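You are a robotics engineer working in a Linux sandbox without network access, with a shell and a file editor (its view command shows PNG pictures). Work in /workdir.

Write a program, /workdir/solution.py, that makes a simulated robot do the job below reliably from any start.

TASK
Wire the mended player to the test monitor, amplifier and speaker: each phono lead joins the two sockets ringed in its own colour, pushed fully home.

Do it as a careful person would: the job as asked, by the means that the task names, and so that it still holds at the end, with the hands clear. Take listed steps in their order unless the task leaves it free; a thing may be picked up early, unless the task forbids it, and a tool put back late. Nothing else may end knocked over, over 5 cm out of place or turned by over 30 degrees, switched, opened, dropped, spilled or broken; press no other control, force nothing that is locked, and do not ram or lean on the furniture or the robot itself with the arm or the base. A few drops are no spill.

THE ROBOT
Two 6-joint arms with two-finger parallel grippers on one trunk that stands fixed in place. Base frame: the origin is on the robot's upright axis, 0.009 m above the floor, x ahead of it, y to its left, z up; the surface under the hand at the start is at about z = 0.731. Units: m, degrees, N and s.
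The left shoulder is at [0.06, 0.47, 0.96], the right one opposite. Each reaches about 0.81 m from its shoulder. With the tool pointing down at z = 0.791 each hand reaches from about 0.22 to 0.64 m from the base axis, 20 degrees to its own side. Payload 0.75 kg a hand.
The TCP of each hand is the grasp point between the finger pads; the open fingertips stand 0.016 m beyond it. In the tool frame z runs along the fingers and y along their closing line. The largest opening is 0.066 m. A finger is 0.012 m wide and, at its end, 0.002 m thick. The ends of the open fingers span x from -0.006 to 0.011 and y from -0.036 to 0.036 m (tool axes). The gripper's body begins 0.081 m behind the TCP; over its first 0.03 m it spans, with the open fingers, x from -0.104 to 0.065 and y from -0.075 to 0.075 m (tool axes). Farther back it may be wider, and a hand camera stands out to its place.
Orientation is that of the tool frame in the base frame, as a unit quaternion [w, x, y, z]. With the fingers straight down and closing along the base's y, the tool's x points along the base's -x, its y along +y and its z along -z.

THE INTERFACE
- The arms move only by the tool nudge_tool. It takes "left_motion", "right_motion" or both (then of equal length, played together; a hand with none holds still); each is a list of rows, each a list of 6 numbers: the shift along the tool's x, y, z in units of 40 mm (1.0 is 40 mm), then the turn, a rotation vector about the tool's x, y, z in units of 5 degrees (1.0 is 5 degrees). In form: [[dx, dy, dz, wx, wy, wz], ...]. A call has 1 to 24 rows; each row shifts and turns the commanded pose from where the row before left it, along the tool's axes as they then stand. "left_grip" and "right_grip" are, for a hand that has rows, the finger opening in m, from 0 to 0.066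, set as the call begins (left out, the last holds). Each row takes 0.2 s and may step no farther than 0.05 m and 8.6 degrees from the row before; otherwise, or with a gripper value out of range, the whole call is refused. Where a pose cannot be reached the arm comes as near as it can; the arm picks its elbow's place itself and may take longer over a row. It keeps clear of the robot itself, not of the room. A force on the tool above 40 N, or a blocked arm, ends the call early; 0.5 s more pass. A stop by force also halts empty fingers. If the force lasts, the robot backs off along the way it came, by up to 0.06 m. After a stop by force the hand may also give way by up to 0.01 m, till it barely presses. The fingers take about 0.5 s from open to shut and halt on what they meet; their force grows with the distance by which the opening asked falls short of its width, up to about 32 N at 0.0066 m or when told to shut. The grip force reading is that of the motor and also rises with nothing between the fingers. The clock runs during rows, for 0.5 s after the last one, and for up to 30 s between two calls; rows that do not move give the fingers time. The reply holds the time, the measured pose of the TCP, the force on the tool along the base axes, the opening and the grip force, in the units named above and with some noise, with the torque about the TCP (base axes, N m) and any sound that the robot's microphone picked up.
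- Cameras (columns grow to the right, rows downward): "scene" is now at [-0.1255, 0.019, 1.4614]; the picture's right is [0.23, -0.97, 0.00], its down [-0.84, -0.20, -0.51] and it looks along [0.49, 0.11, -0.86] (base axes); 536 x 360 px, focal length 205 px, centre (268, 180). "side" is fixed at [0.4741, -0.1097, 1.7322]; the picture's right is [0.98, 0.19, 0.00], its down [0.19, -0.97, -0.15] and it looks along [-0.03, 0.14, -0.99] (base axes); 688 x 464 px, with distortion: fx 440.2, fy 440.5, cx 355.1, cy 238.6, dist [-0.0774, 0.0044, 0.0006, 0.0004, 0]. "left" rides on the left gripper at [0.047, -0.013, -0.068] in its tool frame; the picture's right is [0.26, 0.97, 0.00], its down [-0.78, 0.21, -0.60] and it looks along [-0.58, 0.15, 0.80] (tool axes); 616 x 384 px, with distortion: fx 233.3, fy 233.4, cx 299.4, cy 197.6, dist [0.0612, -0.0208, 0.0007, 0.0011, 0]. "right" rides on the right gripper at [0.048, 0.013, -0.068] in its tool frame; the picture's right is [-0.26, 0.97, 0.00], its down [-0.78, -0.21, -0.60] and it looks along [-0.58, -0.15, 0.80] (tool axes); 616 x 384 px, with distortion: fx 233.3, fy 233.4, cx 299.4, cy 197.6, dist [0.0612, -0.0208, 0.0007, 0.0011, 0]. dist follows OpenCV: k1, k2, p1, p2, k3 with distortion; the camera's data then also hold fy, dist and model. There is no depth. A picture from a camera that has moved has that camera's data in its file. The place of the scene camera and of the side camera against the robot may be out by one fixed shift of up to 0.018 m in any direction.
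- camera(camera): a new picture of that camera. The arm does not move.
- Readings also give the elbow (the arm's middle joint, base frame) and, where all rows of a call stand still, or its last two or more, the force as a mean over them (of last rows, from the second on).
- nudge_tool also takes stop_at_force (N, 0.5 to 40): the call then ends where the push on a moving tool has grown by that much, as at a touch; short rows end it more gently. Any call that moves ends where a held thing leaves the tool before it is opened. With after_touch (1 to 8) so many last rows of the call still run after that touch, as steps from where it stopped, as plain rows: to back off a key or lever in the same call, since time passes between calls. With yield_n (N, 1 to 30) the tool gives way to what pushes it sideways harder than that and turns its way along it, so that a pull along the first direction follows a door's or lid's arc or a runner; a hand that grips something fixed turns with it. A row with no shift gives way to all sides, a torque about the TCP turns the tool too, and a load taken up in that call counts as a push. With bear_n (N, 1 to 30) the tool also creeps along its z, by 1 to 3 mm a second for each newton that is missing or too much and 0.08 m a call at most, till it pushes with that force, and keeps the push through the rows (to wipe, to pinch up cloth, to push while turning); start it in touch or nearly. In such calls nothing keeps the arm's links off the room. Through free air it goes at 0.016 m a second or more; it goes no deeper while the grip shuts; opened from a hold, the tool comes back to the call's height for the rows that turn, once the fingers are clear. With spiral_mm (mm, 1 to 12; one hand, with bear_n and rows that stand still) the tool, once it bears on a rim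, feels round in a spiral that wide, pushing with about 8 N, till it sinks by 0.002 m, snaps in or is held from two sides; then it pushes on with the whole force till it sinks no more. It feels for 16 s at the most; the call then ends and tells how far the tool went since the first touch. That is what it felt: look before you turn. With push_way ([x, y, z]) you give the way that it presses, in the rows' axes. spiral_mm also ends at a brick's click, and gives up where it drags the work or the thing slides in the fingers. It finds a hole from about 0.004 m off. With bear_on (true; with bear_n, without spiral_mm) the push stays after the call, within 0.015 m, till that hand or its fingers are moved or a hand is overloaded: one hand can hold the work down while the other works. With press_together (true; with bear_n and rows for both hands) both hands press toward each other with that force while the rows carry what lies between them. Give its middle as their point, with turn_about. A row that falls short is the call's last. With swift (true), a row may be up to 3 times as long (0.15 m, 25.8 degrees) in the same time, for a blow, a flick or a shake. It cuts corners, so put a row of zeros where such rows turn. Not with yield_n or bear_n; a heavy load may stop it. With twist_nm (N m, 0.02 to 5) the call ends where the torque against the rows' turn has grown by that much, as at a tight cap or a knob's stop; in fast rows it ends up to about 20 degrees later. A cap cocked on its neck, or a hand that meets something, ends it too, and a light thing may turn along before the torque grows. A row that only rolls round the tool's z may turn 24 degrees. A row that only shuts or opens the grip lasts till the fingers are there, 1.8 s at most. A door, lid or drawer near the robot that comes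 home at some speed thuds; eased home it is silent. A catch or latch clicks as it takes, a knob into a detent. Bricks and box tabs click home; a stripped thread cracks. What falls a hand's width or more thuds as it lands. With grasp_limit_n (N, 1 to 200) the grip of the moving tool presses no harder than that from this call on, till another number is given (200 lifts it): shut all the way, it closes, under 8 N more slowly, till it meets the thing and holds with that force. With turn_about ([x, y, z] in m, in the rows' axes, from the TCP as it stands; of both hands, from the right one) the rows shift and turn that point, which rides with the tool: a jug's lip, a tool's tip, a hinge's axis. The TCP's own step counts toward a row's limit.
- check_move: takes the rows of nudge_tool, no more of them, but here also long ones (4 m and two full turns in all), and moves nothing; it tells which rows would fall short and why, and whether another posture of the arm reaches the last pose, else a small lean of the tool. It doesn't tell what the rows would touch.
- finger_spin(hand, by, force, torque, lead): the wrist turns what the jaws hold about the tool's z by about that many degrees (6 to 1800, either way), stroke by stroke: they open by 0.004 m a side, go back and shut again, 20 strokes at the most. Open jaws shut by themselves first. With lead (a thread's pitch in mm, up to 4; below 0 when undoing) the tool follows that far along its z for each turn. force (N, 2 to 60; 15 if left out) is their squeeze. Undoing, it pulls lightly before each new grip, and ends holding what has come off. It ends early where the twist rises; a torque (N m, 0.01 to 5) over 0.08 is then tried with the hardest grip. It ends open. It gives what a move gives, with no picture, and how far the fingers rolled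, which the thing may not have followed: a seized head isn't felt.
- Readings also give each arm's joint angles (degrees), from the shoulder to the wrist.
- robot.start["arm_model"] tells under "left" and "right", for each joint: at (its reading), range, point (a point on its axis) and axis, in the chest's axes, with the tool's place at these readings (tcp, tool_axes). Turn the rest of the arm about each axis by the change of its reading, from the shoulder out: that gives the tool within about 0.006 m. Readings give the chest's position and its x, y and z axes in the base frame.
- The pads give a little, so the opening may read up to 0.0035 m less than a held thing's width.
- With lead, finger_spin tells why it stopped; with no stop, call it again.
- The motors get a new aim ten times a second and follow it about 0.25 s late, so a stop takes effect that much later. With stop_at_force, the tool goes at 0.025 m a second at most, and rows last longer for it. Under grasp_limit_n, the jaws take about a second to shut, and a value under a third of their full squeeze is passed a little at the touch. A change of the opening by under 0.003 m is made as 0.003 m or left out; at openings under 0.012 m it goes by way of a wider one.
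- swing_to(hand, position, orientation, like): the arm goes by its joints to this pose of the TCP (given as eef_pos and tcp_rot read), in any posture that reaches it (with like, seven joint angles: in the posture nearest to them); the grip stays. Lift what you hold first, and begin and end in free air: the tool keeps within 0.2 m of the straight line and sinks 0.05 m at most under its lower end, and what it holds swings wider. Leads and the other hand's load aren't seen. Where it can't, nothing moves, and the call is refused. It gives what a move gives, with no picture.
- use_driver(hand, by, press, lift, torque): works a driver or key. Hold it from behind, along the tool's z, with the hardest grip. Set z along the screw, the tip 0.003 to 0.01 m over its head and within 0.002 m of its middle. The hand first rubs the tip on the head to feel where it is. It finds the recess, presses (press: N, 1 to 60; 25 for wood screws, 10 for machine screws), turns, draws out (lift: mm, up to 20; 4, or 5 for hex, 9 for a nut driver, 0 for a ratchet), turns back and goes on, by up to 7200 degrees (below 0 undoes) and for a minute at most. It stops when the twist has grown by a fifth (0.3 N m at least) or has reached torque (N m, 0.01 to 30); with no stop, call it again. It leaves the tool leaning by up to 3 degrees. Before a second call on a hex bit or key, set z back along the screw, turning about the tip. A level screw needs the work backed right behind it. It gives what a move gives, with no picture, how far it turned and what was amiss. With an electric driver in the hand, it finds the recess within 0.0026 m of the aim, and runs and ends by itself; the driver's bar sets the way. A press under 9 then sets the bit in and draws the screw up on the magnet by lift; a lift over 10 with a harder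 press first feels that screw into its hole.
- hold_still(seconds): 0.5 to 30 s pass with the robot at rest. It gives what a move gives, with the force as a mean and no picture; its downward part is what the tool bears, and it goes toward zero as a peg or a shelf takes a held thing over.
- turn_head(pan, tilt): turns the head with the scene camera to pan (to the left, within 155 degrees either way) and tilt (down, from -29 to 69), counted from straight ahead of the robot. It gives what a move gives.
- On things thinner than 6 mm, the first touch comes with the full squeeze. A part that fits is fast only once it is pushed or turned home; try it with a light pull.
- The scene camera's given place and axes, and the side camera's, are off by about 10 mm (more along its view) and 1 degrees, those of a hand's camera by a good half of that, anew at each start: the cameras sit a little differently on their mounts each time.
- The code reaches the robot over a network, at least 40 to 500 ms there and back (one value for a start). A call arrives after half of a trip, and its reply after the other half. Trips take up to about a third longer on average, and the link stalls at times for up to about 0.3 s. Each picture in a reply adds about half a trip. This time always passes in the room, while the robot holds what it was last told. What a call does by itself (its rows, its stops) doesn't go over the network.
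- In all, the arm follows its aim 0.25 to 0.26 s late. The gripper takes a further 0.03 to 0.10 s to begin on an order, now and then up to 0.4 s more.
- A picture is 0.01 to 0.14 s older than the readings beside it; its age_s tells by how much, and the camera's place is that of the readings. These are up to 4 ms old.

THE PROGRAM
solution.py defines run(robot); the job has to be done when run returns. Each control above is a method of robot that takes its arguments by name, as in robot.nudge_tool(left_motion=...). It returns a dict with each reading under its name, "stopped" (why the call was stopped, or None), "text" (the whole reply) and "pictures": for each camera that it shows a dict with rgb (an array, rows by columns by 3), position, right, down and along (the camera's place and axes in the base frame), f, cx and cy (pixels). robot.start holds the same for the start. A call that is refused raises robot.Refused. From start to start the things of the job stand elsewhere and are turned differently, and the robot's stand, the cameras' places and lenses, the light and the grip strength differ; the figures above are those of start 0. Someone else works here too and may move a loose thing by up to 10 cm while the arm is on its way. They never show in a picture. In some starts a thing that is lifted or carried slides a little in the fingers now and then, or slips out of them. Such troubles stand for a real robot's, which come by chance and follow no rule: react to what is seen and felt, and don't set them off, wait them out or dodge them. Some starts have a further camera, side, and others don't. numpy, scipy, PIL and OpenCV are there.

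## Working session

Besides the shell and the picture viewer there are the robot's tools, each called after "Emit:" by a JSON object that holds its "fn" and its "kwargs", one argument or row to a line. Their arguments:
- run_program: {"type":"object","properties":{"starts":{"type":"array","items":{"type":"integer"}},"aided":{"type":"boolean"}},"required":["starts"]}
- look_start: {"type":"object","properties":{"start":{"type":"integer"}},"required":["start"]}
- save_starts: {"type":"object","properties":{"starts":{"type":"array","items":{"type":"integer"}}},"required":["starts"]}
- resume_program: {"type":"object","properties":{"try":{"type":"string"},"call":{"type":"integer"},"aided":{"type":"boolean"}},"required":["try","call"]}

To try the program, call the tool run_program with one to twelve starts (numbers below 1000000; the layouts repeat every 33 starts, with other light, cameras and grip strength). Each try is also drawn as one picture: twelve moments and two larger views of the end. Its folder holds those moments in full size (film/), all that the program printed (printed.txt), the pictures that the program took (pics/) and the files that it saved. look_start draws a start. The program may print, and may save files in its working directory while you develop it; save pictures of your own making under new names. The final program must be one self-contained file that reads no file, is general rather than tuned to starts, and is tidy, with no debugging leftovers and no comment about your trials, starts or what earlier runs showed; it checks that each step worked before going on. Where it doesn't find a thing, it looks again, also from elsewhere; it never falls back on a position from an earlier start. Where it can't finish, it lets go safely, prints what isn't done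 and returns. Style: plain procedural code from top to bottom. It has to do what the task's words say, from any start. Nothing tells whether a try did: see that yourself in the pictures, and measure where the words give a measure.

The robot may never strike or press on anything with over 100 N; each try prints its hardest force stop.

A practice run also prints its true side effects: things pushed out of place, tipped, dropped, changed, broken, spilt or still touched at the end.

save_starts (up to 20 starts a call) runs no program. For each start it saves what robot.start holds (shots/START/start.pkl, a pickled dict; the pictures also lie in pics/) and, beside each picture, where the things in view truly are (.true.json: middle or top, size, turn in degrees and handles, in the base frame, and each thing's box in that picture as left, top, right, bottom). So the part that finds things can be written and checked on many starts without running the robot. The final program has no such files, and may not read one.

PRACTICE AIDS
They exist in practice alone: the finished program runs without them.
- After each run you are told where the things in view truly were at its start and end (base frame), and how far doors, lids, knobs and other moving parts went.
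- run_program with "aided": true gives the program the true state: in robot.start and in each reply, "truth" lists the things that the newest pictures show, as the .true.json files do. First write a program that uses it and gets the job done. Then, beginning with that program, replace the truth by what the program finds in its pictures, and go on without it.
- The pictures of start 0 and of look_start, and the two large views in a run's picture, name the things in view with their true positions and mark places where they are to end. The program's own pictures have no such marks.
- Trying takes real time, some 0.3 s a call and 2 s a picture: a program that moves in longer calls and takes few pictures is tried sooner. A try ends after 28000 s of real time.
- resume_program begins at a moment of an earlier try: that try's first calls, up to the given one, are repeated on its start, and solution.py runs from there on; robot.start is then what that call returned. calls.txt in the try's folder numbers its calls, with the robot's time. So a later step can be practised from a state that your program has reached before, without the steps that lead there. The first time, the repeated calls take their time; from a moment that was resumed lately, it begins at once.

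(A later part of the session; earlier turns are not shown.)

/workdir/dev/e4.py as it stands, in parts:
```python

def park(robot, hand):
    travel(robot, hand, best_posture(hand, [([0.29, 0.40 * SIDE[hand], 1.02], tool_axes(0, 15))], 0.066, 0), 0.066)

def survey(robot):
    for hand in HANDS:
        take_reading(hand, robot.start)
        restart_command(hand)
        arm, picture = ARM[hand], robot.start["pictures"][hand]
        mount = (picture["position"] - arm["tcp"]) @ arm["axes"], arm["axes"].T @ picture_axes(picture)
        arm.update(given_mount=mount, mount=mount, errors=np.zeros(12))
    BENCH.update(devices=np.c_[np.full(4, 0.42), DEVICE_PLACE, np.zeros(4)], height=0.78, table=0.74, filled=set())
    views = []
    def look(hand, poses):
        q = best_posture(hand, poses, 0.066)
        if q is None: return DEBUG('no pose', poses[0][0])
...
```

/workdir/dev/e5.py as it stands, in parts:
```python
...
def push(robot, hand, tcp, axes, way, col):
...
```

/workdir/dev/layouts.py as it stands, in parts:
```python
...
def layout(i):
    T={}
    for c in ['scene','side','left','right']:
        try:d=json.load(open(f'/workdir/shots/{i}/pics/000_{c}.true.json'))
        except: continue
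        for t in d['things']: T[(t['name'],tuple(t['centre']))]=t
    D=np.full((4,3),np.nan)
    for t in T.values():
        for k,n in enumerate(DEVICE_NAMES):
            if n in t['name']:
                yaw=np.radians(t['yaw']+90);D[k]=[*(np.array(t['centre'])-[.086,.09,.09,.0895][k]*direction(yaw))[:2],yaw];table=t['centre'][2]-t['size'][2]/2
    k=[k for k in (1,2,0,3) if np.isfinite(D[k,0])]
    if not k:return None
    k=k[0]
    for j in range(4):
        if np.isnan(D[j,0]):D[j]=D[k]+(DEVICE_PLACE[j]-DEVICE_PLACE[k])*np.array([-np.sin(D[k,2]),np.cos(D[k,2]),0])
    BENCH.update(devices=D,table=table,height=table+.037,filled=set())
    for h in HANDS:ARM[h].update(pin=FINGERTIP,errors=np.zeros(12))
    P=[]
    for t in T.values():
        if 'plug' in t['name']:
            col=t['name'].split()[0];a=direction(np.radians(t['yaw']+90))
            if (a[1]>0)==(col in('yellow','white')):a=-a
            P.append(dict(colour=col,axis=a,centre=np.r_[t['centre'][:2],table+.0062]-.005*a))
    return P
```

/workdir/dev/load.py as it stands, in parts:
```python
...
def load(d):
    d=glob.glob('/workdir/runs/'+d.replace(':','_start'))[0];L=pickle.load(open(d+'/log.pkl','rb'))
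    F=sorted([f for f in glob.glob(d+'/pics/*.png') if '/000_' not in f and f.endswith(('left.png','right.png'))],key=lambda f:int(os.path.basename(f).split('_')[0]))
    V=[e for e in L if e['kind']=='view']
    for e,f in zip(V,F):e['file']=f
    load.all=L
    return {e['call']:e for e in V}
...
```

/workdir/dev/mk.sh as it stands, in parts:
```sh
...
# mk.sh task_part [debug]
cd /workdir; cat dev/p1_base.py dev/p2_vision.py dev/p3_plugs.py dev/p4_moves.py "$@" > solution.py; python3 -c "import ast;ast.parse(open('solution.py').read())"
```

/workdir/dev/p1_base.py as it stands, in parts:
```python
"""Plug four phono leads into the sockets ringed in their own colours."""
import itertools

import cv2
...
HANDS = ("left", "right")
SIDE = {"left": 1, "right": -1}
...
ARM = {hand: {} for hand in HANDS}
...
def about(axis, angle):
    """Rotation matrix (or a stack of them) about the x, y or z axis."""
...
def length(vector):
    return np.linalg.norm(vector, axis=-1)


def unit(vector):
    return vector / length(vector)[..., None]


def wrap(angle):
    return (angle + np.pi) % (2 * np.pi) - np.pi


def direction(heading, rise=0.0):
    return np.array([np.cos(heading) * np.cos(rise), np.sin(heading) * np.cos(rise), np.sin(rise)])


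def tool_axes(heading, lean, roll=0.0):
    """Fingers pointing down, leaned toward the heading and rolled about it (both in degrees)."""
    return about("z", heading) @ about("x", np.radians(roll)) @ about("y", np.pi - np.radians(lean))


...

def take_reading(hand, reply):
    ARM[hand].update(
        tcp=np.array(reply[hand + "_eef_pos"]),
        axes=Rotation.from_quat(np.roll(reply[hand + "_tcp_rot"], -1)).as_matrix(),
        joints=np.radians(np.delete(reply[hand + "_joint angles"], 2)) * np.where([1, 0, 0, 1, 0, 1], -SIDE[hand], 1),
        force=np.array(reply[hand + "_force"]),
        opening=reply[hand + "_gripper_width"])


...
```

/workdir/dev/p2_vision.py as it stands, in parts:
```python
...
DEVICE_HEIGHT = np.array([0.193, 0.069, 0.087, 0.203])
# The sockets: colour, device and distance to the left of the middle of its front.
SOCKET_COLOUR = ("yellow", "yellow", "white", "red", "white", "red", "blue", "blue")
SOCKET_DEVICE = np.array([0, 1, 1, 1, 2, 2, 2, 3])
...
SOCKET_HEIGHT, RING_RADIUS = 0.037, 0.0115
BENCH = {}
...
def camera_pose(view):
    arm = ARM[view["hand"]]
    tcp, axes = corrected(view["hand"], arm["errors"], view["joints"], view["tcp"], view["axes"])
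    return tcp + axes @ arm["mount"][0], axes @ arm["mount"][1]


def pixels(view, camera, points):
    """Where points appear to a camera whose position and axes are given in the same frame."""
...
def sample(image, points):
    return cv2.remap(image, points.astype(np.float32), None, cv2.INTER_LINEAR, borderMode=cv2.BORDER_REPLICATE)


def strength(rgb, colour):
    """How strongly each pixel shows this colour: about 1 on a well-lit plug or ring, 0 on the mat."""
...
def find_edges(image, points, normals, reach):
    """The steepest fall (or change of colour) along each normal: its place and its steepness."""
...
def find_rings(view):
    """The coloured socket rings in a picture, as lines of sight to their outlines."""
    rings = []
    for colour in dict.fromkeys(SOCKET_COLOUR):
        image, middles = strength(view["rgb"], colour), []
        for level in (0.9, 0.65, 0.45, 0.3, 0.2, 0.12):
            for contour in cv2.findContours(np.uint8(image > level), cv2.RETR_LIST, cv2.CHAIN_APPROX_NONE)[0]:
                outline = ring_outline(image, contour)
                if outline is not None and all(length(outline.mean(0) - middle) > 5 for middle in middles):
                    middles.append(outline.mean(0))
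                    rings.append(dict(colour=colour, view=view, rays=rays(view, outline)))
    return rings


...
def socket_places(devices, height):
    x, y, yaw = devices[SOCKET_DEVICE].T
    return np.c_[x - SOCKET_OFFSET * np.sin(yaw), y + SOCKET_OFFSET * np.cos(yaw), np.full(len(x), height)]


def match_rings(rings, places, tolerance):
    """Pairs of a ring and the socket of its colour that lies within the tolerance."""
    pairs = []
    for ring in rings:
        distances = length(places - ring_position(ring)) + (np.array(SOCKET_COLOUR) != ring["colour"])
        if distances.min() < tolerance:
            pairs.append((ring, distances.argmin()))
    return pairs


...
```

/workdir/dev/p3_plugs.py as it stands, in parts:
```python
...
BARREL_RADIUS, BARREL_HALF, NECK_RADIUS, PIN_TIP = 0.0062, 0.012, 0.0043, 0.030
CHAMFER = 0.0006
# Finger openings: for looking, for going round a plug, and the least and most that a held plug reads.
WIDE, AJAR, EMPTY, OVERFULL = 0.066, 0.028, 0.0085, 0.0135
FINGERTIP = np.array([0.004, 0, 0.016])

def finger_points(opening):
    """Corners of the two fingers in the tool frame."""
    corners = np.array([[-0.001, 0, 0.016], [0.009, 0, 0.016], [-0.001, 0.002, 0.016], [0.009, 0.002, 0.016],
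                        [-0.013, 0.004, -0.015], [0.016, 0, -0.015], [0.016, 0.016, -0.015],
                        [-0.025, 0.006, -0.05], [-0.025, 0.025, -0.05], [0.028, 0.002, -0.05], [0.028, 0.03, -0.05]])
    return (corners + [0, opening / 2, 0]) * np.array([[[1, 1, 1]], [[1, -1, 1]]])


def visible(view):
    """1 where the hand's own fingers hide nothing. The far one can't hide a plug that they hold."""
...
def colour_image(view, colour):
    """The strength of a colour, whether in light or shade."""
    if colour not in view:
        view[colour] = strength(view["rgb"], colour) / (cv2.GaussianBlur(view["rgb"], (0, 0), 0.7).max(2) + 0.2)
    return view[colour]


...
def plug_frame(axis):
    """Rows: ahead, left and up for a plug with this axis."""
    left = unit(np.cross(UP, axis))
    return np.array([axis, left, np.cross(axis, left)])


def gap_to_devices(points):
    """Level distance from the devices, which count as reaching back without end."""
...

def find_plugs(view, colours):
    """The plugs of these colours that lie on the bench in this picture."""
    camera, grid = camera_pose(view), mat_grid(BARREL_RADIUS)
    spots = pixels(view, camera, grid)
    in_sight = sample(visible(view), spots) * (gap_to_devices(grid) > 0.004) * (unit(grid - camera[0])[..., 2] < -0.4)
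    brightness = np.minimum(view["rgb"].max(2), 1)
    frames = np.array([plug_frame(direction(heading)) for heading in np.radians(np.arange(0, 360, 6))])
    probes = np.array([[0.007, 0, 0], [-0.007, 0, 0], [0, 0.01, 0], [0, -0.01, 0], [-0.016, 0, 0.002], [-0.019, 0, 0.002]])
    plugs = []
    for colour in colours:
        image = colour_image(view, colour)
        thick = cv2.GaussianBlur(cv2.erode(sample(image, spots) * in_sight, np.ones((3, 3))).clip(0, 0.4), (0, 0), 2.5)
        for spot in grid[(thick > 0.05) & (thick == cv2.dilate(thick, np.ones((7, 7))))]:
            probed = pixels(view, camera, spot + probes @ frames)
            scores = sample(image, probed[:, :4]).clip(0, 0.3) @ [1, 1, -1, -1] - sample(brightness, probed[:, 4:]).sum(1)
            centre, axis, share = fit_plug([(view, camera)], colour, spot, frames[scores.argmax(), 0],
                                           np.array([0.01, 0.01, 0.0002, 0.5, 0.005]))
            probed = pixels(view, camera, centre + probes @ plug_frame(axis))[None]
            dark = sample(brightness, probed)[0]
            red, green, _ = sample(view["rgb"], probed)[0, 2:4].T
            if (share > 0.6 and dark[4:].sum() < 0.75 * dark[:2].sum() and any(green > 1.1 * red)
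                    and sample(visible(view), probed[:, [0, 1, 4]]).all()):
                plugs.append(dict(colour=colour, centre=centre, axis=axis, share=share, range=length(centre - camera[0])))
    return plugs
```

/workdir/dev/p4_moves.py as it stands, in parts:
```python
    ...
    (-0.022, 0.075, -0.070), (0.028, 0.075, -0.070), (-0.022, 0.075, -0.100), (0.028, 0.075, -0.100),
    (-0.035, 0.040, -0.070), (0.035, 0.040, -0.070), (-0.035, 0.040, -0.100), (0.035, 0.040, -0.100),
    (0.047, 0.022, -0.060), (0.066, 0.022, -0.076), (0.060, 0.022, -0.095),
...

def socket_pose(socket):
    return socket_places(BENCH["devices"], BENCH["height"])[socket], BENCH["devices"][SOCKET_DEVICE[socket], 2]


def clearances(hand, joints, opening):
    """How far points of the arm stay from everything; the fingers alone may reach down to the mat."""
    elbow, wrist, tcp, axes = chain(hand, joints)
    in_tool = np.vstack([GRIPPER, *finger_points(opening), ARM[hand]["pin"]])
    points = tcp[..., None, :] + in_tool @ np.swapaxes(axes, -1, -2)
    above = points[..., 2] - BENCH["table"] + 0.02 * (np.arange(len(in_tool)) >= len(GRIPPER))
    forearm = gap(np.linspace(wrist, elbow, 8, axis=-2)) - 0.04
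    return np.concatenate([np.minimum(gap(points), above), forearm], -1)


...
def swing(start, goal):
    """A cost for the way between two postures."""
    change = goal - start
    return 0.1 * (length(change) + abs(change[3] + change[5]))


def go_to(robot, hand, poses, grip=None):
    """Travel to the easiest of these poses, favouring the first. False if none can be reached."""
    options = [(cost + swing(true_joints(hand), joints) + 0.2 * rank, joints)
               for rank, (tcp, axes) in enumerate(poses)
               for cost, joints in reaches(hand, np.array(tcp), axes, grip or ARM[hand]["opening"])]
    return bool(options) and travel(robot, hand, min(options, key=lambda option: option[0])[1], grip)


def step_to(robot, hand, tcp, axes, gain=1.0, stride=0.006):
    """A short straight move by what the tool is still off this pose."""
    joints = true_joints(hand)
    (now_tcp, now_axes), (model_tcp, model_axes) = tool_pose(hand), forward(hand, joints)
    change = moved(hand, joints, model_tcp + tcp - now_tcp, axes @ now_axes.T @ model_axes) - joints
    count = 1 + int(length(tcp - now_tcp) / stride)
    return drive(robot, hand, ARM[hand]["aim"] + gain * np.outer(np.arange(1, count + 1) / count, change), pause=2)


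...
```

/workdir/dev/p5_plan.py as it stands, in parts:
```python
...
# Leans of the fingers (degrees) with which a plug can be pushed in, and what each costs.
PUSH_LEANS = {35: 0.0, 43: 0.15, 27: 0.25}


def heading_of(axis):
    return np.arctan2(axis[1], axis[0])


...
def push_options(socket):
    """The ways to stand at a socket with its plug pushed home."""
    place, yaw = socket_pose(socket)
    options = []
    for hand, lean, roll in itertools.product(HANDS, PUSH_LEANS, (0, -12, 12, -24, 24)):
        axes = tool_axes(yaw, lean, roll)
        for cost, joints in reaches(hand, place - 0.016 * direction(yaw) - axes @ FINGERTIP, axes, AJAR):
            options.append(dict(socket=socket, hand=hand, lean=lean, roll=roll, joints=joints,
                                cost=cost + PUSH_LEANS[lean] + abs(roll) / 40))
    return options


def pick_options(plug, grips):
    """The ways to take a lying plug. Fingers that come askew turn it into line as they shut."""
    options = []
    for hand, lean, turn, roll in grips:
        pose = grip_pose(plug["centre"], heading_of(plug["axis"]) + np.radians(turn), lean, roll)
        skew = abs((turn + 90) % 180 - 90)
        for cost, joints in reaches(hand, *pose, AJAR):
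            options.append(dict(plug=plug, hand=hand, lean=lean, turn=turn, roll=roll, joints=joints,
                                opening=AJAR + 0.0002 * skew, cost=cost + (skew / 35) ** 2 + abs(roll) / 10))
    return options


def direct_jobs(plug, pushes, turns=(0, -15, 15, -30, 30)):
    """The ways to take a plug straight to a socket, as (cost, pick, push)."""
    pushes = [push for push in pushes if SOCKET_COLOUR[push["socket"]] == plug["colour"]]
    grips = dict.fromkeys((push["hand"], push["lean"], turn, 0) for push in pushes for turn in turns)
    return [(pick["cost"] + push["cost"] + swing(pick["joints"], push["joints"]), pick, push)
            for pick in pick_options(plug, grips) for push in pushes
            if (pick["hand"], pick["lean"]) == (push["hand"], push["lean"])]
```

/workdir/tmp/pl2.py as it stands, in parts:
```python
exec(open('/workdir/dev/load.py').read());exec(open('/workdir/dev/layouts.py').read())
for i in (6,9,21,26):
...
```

```bash
cd /workdir && python3 - <<'EOF'
s=open('dev/p1_base.py').read()
s=s.replace('''        take_reading(hand, reply)
        if reply["stopped"]''','''        take_reading(hand, reply)
        arm["snaps"] += "snap" in reply["text"]
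        if reply["stopped"]''').replace("import itertools\n","import collections\nimport itertools\n")
open('dev/p1_base.py','w').write(s)

s=open('dev/p2_vision.py').read()
s=s.replace('''def match_rings(''','''def socket_pose(socket):
    return socket_places(BENCH["devices"], BENCH["height"])[socket], BENCH["devices"][SOCKET_DEVICE[socket], 2]


def match_rings(''').replace("for colour in dict.fromkeys(SOCKET_COLOUR):","for colour in COLOURS:").replace('''# The sockets: colour''','''COLOURS = ("yellow", "white", "red", "blue")
# The sockets: colour''')
open('dev/p2_vision.py','w').write(s)

s=open('dev/p4_moves.py').read()
a=s.index('def socket_pose(');b=s.index('def clearances(')
s=s[:a]+s[b:]
s=s.replace('''    (-0.035, 0.040, -0.070),''','''    (-0.026, 0.058, -0.070), (0.030, 0.058, -0.070), (0.003, 0.075, -0.070), (0.003, 0.075, -0.100),
    (-0.035, 0.040, -0.070),''')
s=s.replace('''def step_to(''','''def park(robot, hand):
    if BENCH["at work"] == hand:
        go_to(robot, hand, [([0.29, 0.4 * SIDE[hand], z], tool_axes(0, 15)) for z in (1.02, 1.06, 1.1)], WIDE)
        BENCH["at work"] = None


def take_turn(robot, hand):
    """Only one arm works over the bench at a time."""
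    if BENCH["at work"] not in (hand, None):
        park(robot, BENCH["at work"])
    BENCH["at work"] = hand


def step_to(''')
open('dev/p4_moves.py','w').write(s)

s=open('dev/p3_plugs.py').read()
s=s.replace("CHAMFER = 0.0006\n","CHAMFER = 0.0006\n# How far the middle of the barrel stands from the ring when the plug is home.\nSEATED = 0.019\n")
s=s.replace('''            if (share > 0.6 and dark[4:].sum() < 0.75 * dark[:2].sum() and any(green > 1.1 * red)
                    and sample(visible(view), probed[:, [0, 1, 4]]).all()):
                plugs.append(dict(colour=colour, centre=centre, axis=axis, share=share, range=length(centre - camera[0])))
    return plugs
''','''            if (share > 0.6 and dark[4:].sum() < 0.75 * dark[:2].sum() and any(green > 1.1 * red)
                    and sample(visible(view), probed[:, [0, 1, 4]]).all() and not behind_seated(camera[0], colour, centre)):
                beside = pixels(view, camera, centre + sides @ plug_frame(axis))[None]
                plugs.append(dict(colour=colour, centre=centre, axis=axis, doubt=length(centre - camera[0]) - 0.3 * share,
                                  crowded=min(6 * sample(leads_image(view), beside).mean(), 1)))
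    return plugs


def fit_socket(shots, socket, place):
    """Fit a ring to what shows of its outline past the fingers and a plug, in (view, plug) pairs.

    Gives its place and the number of edge points that fit in the worst view."""
    yaw = socket_pose(socket)[1]
    frame = plug_frame(direction(yaw))
    turn = np.linspace(0, 2 * np.pi, 48, endpoint=False)
    circle = np.c_[0 * turn, np.cos(turn), np.sin(turn)] @ frame
    cameras, masks = [camera_pose(view) for view, _ in shots], []
    for (view, (centre, axis)), camera in zip(shots, cameras):
        body = np.vstack([centre + run * axis + radius * circle for run, radius in (
            (-0.04, 0.003), (-BARREL_HALF, BARREL_RADIUS), (BARREL_HALF, BARREL_RADIUS), (PIN_TIP, 0.002))])
        mask = np.ones(view["rgb"].shape[:2], np.uint8)
        for shape in (pixels(view, camera, body), *pixels(view, ARM[view["hand"]]["mount"], finger_points(view["opening"]))):
            cv2.fillConvexPoly(mask, cv2.convexHull(np.int32(shape.round())), 0)
        masks.append(cv2.erode(mask, np.ones((5, 5))))

    def outline(x, view, camera, more=0.0):
        return pixels(view, camera, place + x[:3] @ frame + (RING_RADIUS + x[3] + more) * circle)

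    def misfits(x):
        return [((outline(x, view, camera) - found) * normals).sum(1)[usable]
                for (view, _), camera, (found, normals, usable) in zip(shots, cameras, edges)]

    x = np.zeros(4)
    for reach in (6, 4, 3):
        edges = []
        for (view, _), camera, mask in zip(shots, cameras, masks):
            points = outline(x, view, camera)
            normals = unit(outline(x, view, camera, 0.001) - points)
            found, steepness = find_edges(colour_image(view, SOCKET_COLOUR[socket]).clip(-0.1, 0.4), points, normals, reach)
            edges.append((find_edges(strength(view["rgb"], SOCKET_COLOUR[socket]), found, normals, 2)[0], normals,
                          (sample(mask, np.array([points, found])).min(0) > 0) & (steepness > 0.04)))
        x = least_squares(lambda x: np.concatenate(misfits(x) + [x / [0.004, 0.004, 0.002, 0.0003]]),
                          x, loss="soft_l1", f_scale=0.4, x_scale="jac", max_nfev=10).x
    return place + x[:3] @ frame, min(np.sum(abs(misfit) < 0.7) for misfit in misfits(x))
''').replace('''def find_plugs(view''','''def leads_image(view):
    """1 where a picture shows the colour of any lead."""
    return np.float32(np.max([colour_image(view, colour) for colour in COLOURS], 0) > 0.1) * visible(view)


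def behind_seated(eye, colour, point):
    """Whether a plug of this colour that is in its socket lies on the line of sight to the point."""
    seats = [socket_pose(socket) for socket in BENCH["filled"] if SOCKET_COLOUR[socket] == colour]
    return any(length(np.cross(place - SEATED * direction(yaw) - eye, unit(point - eye))) < 0.013 for place, yaw in seats)


def find_plugs(view''').replace('''    plugs = []
    for colour in colours:''','''    sides = np.array(list(itertools.product(np.linspace(-0.012, 0.009, 8), (-0.015, -0.012, 0.012, 0.015), [-0.002])))
    plugs = []
    for colour in colours:''')
open('dev/p3_plugs.py','w').write(s)

s=open('dev/p5_plan.py').read()
s=s.replace('''27: 0.25}
''','''27: 0.25}
# What it costs to lay a plug down elsewhere first.
DETOUR = 2.7
# The picks and pushes that have failed; others are favoured over them.
FAILED = {"picks": [], "pushes": []}
''').replace('''            options.append(dict(socket=socket, hand=hand, lean=lean, roll=roll, joints=joints,
                                cost=cost + PUSH_LEANS[lean] + abs(roll) / 40))''','''            cost += PUSH_LEANS[lean] + abs(roll) / 40 + 0.4 * FAILED["pushes"].count((socket, hand, lean))
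            options.append(dict(socket=socket, hand=hand, lean=lean, roll=roll, joints=joints, cost=cost))''').replace('''            options.append(dict(plug=plug, hand=hand, lean=lean, turn=turn, roll=roll, joints=joints,
                                opening=AJAR + 0.0002 * skew, cost=cost + (skew / 35) ** 2 + abs(roll) / 10))''','''            cost += (skew / 35) ** 2 + abs(roll) / 12 + failed_grips(plug).count((hand, turn))
            options.append(dict(plug=plug, hand=hand, lean=lean, turn=turn, roll=roll, joints=joints,
                                opening=AJAR + 0.014 * (skew / 55) ** 2, cost=cost))''').replace('''def pick_options(''','''def failed_grips(plug):
    return [grip for centre, grip in FAILED["picks"] if length(centre - plug["centre"]) < 0.02]


def pick_options(''')
s+='''

def covering(plug, plugs, centre, axis):
    """How many other lying plugs this one and its cord would come to cover from a new place."""
    bends = [centre + 0.02 * axis, centre - 0.09 * axis, plug["centre"] - 0.12 * plug["axis"]]
    cord = np.linspace(bends[:2], bends[1:], 20).reshape(-1, 3)
    return sum(np.clip(2 - length((cord - other["centre"])[:, :2]).min() / 0.022, 0, 1)
               for other in plugs if other is not plug)


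def cheapest(options):
    return min(options, key=lambda option: option[0], default=None)


def pushes_for(plug, plugs, pushes):
    """The pushes that suit a plug, each made dearer by the trouble that it leaves to the lead's other end."""
    pushes = [push for push in pushes if SOCKET_COLOUR[push["socket"]] == plug["colour"]]
    others = [job for twin in plugs if twin is not plug for job in direct_jobs(twin, pushes)]
    left = [min([DETOUR + 0.5] + [cost for cost, _, other in others if other["socket"] != push["socket"]]) for push in pushes]
    return [dict(push, cost=push["cost"] + trouble - min(left)) for push, trouble in zip(pushes, left)]


def free_spot(picks, plugs, pushes):
    """Where to lay a plug so that it can be taken straight to a socket, as (cost, pick, spot)."""
    plug, (x, y, yaw) = picks[0]["plug"], BENCH["devices"][1]
    ends = [socket_pose(socket)[0] for socket in BENCH["filled"] if SOCKET_COLOUR[socket] == plug["colour"]]
    clutter = BENCH["clutter"][length(BENCH["clutter"] - plug["centre"]) > 0.025]
    spots = []
    for out, along in itertools.product(np.arange(0.09, 0.24, 0.02), np.arange(-0.42, 0.24, 0.02)):
        centre = [x, y, BENCH["table"] + BARREL_RADIUS] + about("z", yaw) @ [-out, along, 0]
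        room = np.min(length(clutter - centre), initial=0.035)
        if centre[0] > 0.25 and all(length(centre - end) < 0.33 for end in ends):
            for heading in np.radians(np.arange(-90, 91, 30)):
                cost = (5 * (1 - room / 0.035) + 3 * length(centre - plug["centre"])
                        + 0.25 * abs(wrap(heading - heading_of(plug["axis"])))
                        + 2 * covering(plug, plugs, centre, direction(heading)))
                spots.append((cost, dict(colour=plug["colour"], centre=centre, axis=direction(heading))))
    best = (np.inf, None, None)
    for cost, spot in sorted(spots, key=lambda entry: entry[0]):
        if cost + 0.6 + min(pick["cost"] for pick in picks) > best[0]:
            break
        onward = cheapest(direct_jobs(spot, pushes, turns=[0]))
        if onward and onward[0] < DETOUR:
            for pick in picks:
                for lay in pick_options(spot, [(pick["hand"], pick["lean"], 180 * (pick["turn"] > 90), 0)]):
                    total = cost + 1.5 * onward[0] + pick["cost"] + lay["cost"] + 2 * swing(pick["joints"], lay["joints"])
                    best = cheapest([best, (total, pick, lay)])
    return best


def open_pushes():
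    return [push for socket in range(len(SOCKET_COLOUR)) if socket not in BENCH["filled"] for push in push_options(socket)]


def choose_job(plugs):
    """The next pick and where it leads: a push, or a better place to lie. Plugs near the devices go first."""
    ranked, all_pushes = [], open_pushes()
    for plug in plugs:
        pushes = pushes_for(plug, plugs, all_pushes)
        covers = {push["socket"]: 2 * covering(plug, plugs, socket_pose(push["socket"])[0], direction(0)) for push in pushes}
        grips = itertools.product(HANDS, (43, 30, 15, 0, -20),
                                  np.add.outer([0, 180], [0, -20, 20, -40, 40, -55, 55]).ravel(), (0, -10, 10))
        picks = sorted(pick_options(plug, grips), key=lambda pick: pick["cost"])
        if not picks or not pushes:
            continue
        job = cheapest([(cost + covers[push["socket"]], pick, push) for cost, pick, push in direct_jobs(plug, pushes)
                        if cost < DETOUR + picks[0]["cost"]])
        urge = 8 * gap_to_devices(plug["centre"]) + 2 * plug["crowded"] + 1.5 * len(failed_grips(plug))
        ranked.append((urge + (covers[job[2]["socket"]] if job else 0.3), job, picks, pushes))
    for _, job, picks, pushes in sorted(ranked, key=lambda entry: entry[0]):
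        if not job:
            varied = {(pick["hand"], pick["lean"], pick["turn"] > 90, pick["joints"][4] > 0): pick for pick in picks[::-1]}
            job = free_spot([pick for pick in varied.values() if pick["cost"] < picks[0]["cost"] + 1.5], plugs, pushes)
        if job[1]:
            return job[1:]
    return None, None
'''
open('dev/p5_plan.py','w').write(s)
EOF
cat > tmp/pl3.py <<'EOF'
exec(open('/workdir/dev/load.py').read());exec(open('/workdir/dev/layouts.py').read())
for i in map(int,sys.argv[1:]):
    P=layout(i);t=time.time();out=[]
    for k in range(16):
        if not P:break
        BENCH['clutter']=np.vstack([p['centre']+np.outer(np.arange(-.2,.03,.005),p['axis']) for p in P]+[socket_pose(s)[0]-[0,0,.031]+np.outer(np.arange(-.15,0,.005),[1,0,0]) for s in BENCH['filled']])
        pick,to=choose_job(P)
        if not pick:out.append('STUCK');break
        p=pick['plug'];d='%s:%s%d/%d/%d'%(p['colour'][0],pick['hand'][0].upper(),pick['lean'],pick['turn'],pick['roll'])
        if 'socket' in to:P=[q for q in P if q is not p];BENCH['filled'].add(to['socket']);out.append(d+'>%d'%to['socket']+('r%d'%to['roll'] if to['roll'] else ''))
        else:out.append(d+'>(%.2f,%.2f,%.0f)'%(*to['plug']['centre'][:2],heading_of(to['plug']['axis'])*57.3));p.update(to['plug'])
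        if pick['joints'][4]*to['joints'][4]<0:out[-1]+='X'
    print(i,' '.join(out).replace('/0/0',''),'%.0fs'%(time.time()-t),flush=True)
EOF
sed -i "s/P.append(dict(colour=col,/P.append(dict(crowded=0,colour=col,/" dev/layouts.py
python3 tmp/pl3.py 0 4 6 9 & python3 tmp/pl3.py 11 15 19 21; wait
```

```text
0 r:R43/-15/0>5X w:L15/40/10>(0.36,0.05,30) w:L35/30/0>2X r:R35/15/0>3r24X b:R35/15/0>6X b:R43/15/0>7X w:R35>4 y:L43>0X y:L35>1X 13s
11 y:R15/160/-10>(0.38,-0.03,-90) r:R43/-15/0>5X w:L0/0/10>(0.32,0.01,0) w:L35>2r-12X y:R30/180/0>(0.29,0.07,-90) y:L43>0X b:R43>6X r:R43>3X b:R43>7r-12X w:R35>4 y:L35>1X 17s
4 w:L-20/-20/0>(0.40,0.19,-90) r:L-20/0/-10>(0.36,-0.03,90) r:R35/-15/0>3r12X w:L0>(0.38,0.05,30) y:L43>0X w:L35>2X b:R43>7X r:R35>5X w:R35>4 y:L35>1X b:R35>6X 19s
15 r:L43/220/0>(0.35,-0.06,90)X r:R43/-30/0>5X w:L43>2X y:L27>1X b:R35>6X w:L15>(0.33,-0.00,0) y:L43>0 r:R35>3r12X w:R35>4 b:R43>7X 18s
6 r:R35/-15/0>5X w:R0/180/0>(0.32,-0.13,-60) w:R0/180/0>(0.40,-0.16,-60) w:R35>2 r:R35>3X w:R35>4 y:L35>1X y:L43>0X b:R43/30/0>7 b:R43/125/0>(0.32,-0.17,-60) b:R43>6 22s
19 w:L15/40/10>(0.38,0.03,30) w:L35/15/0>2X r:R0/180/10>(0.35,-0.09,90) r:R35/-15/0>5X b:R43/-15/0>7X y:L43>1X b:R35>6X r:R35>3r24X w:R35>4 y:L43>0 20s
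9 r:R0/0/-10>(0.32,-0.10,90) r:R35>5X y:L43/15/0>0 w:L43>2X b:R43/15/0>6X b:R43/40/0>(0.28,-0.14,90) b:R43>7 y:L35/15/0>1 r:R35>3r12X w:L35/-15/0>4r-24X 15s
21 w:L0/20/10>(0.32,0.07,30) w:L35/15/0>2X r:R15/180/0>(0.32,-0.25,90) r:R27/-15/0>5X r:R35>3X b:R35/15/0>6X y:L43/-15/0>0X b:R-20/0/10>(0.33,-0.15,60) b:R43>7r-12 y:R30/200/0>(0.33,-0.07,-90) w:R35>4 y:L35>1X 21s
```

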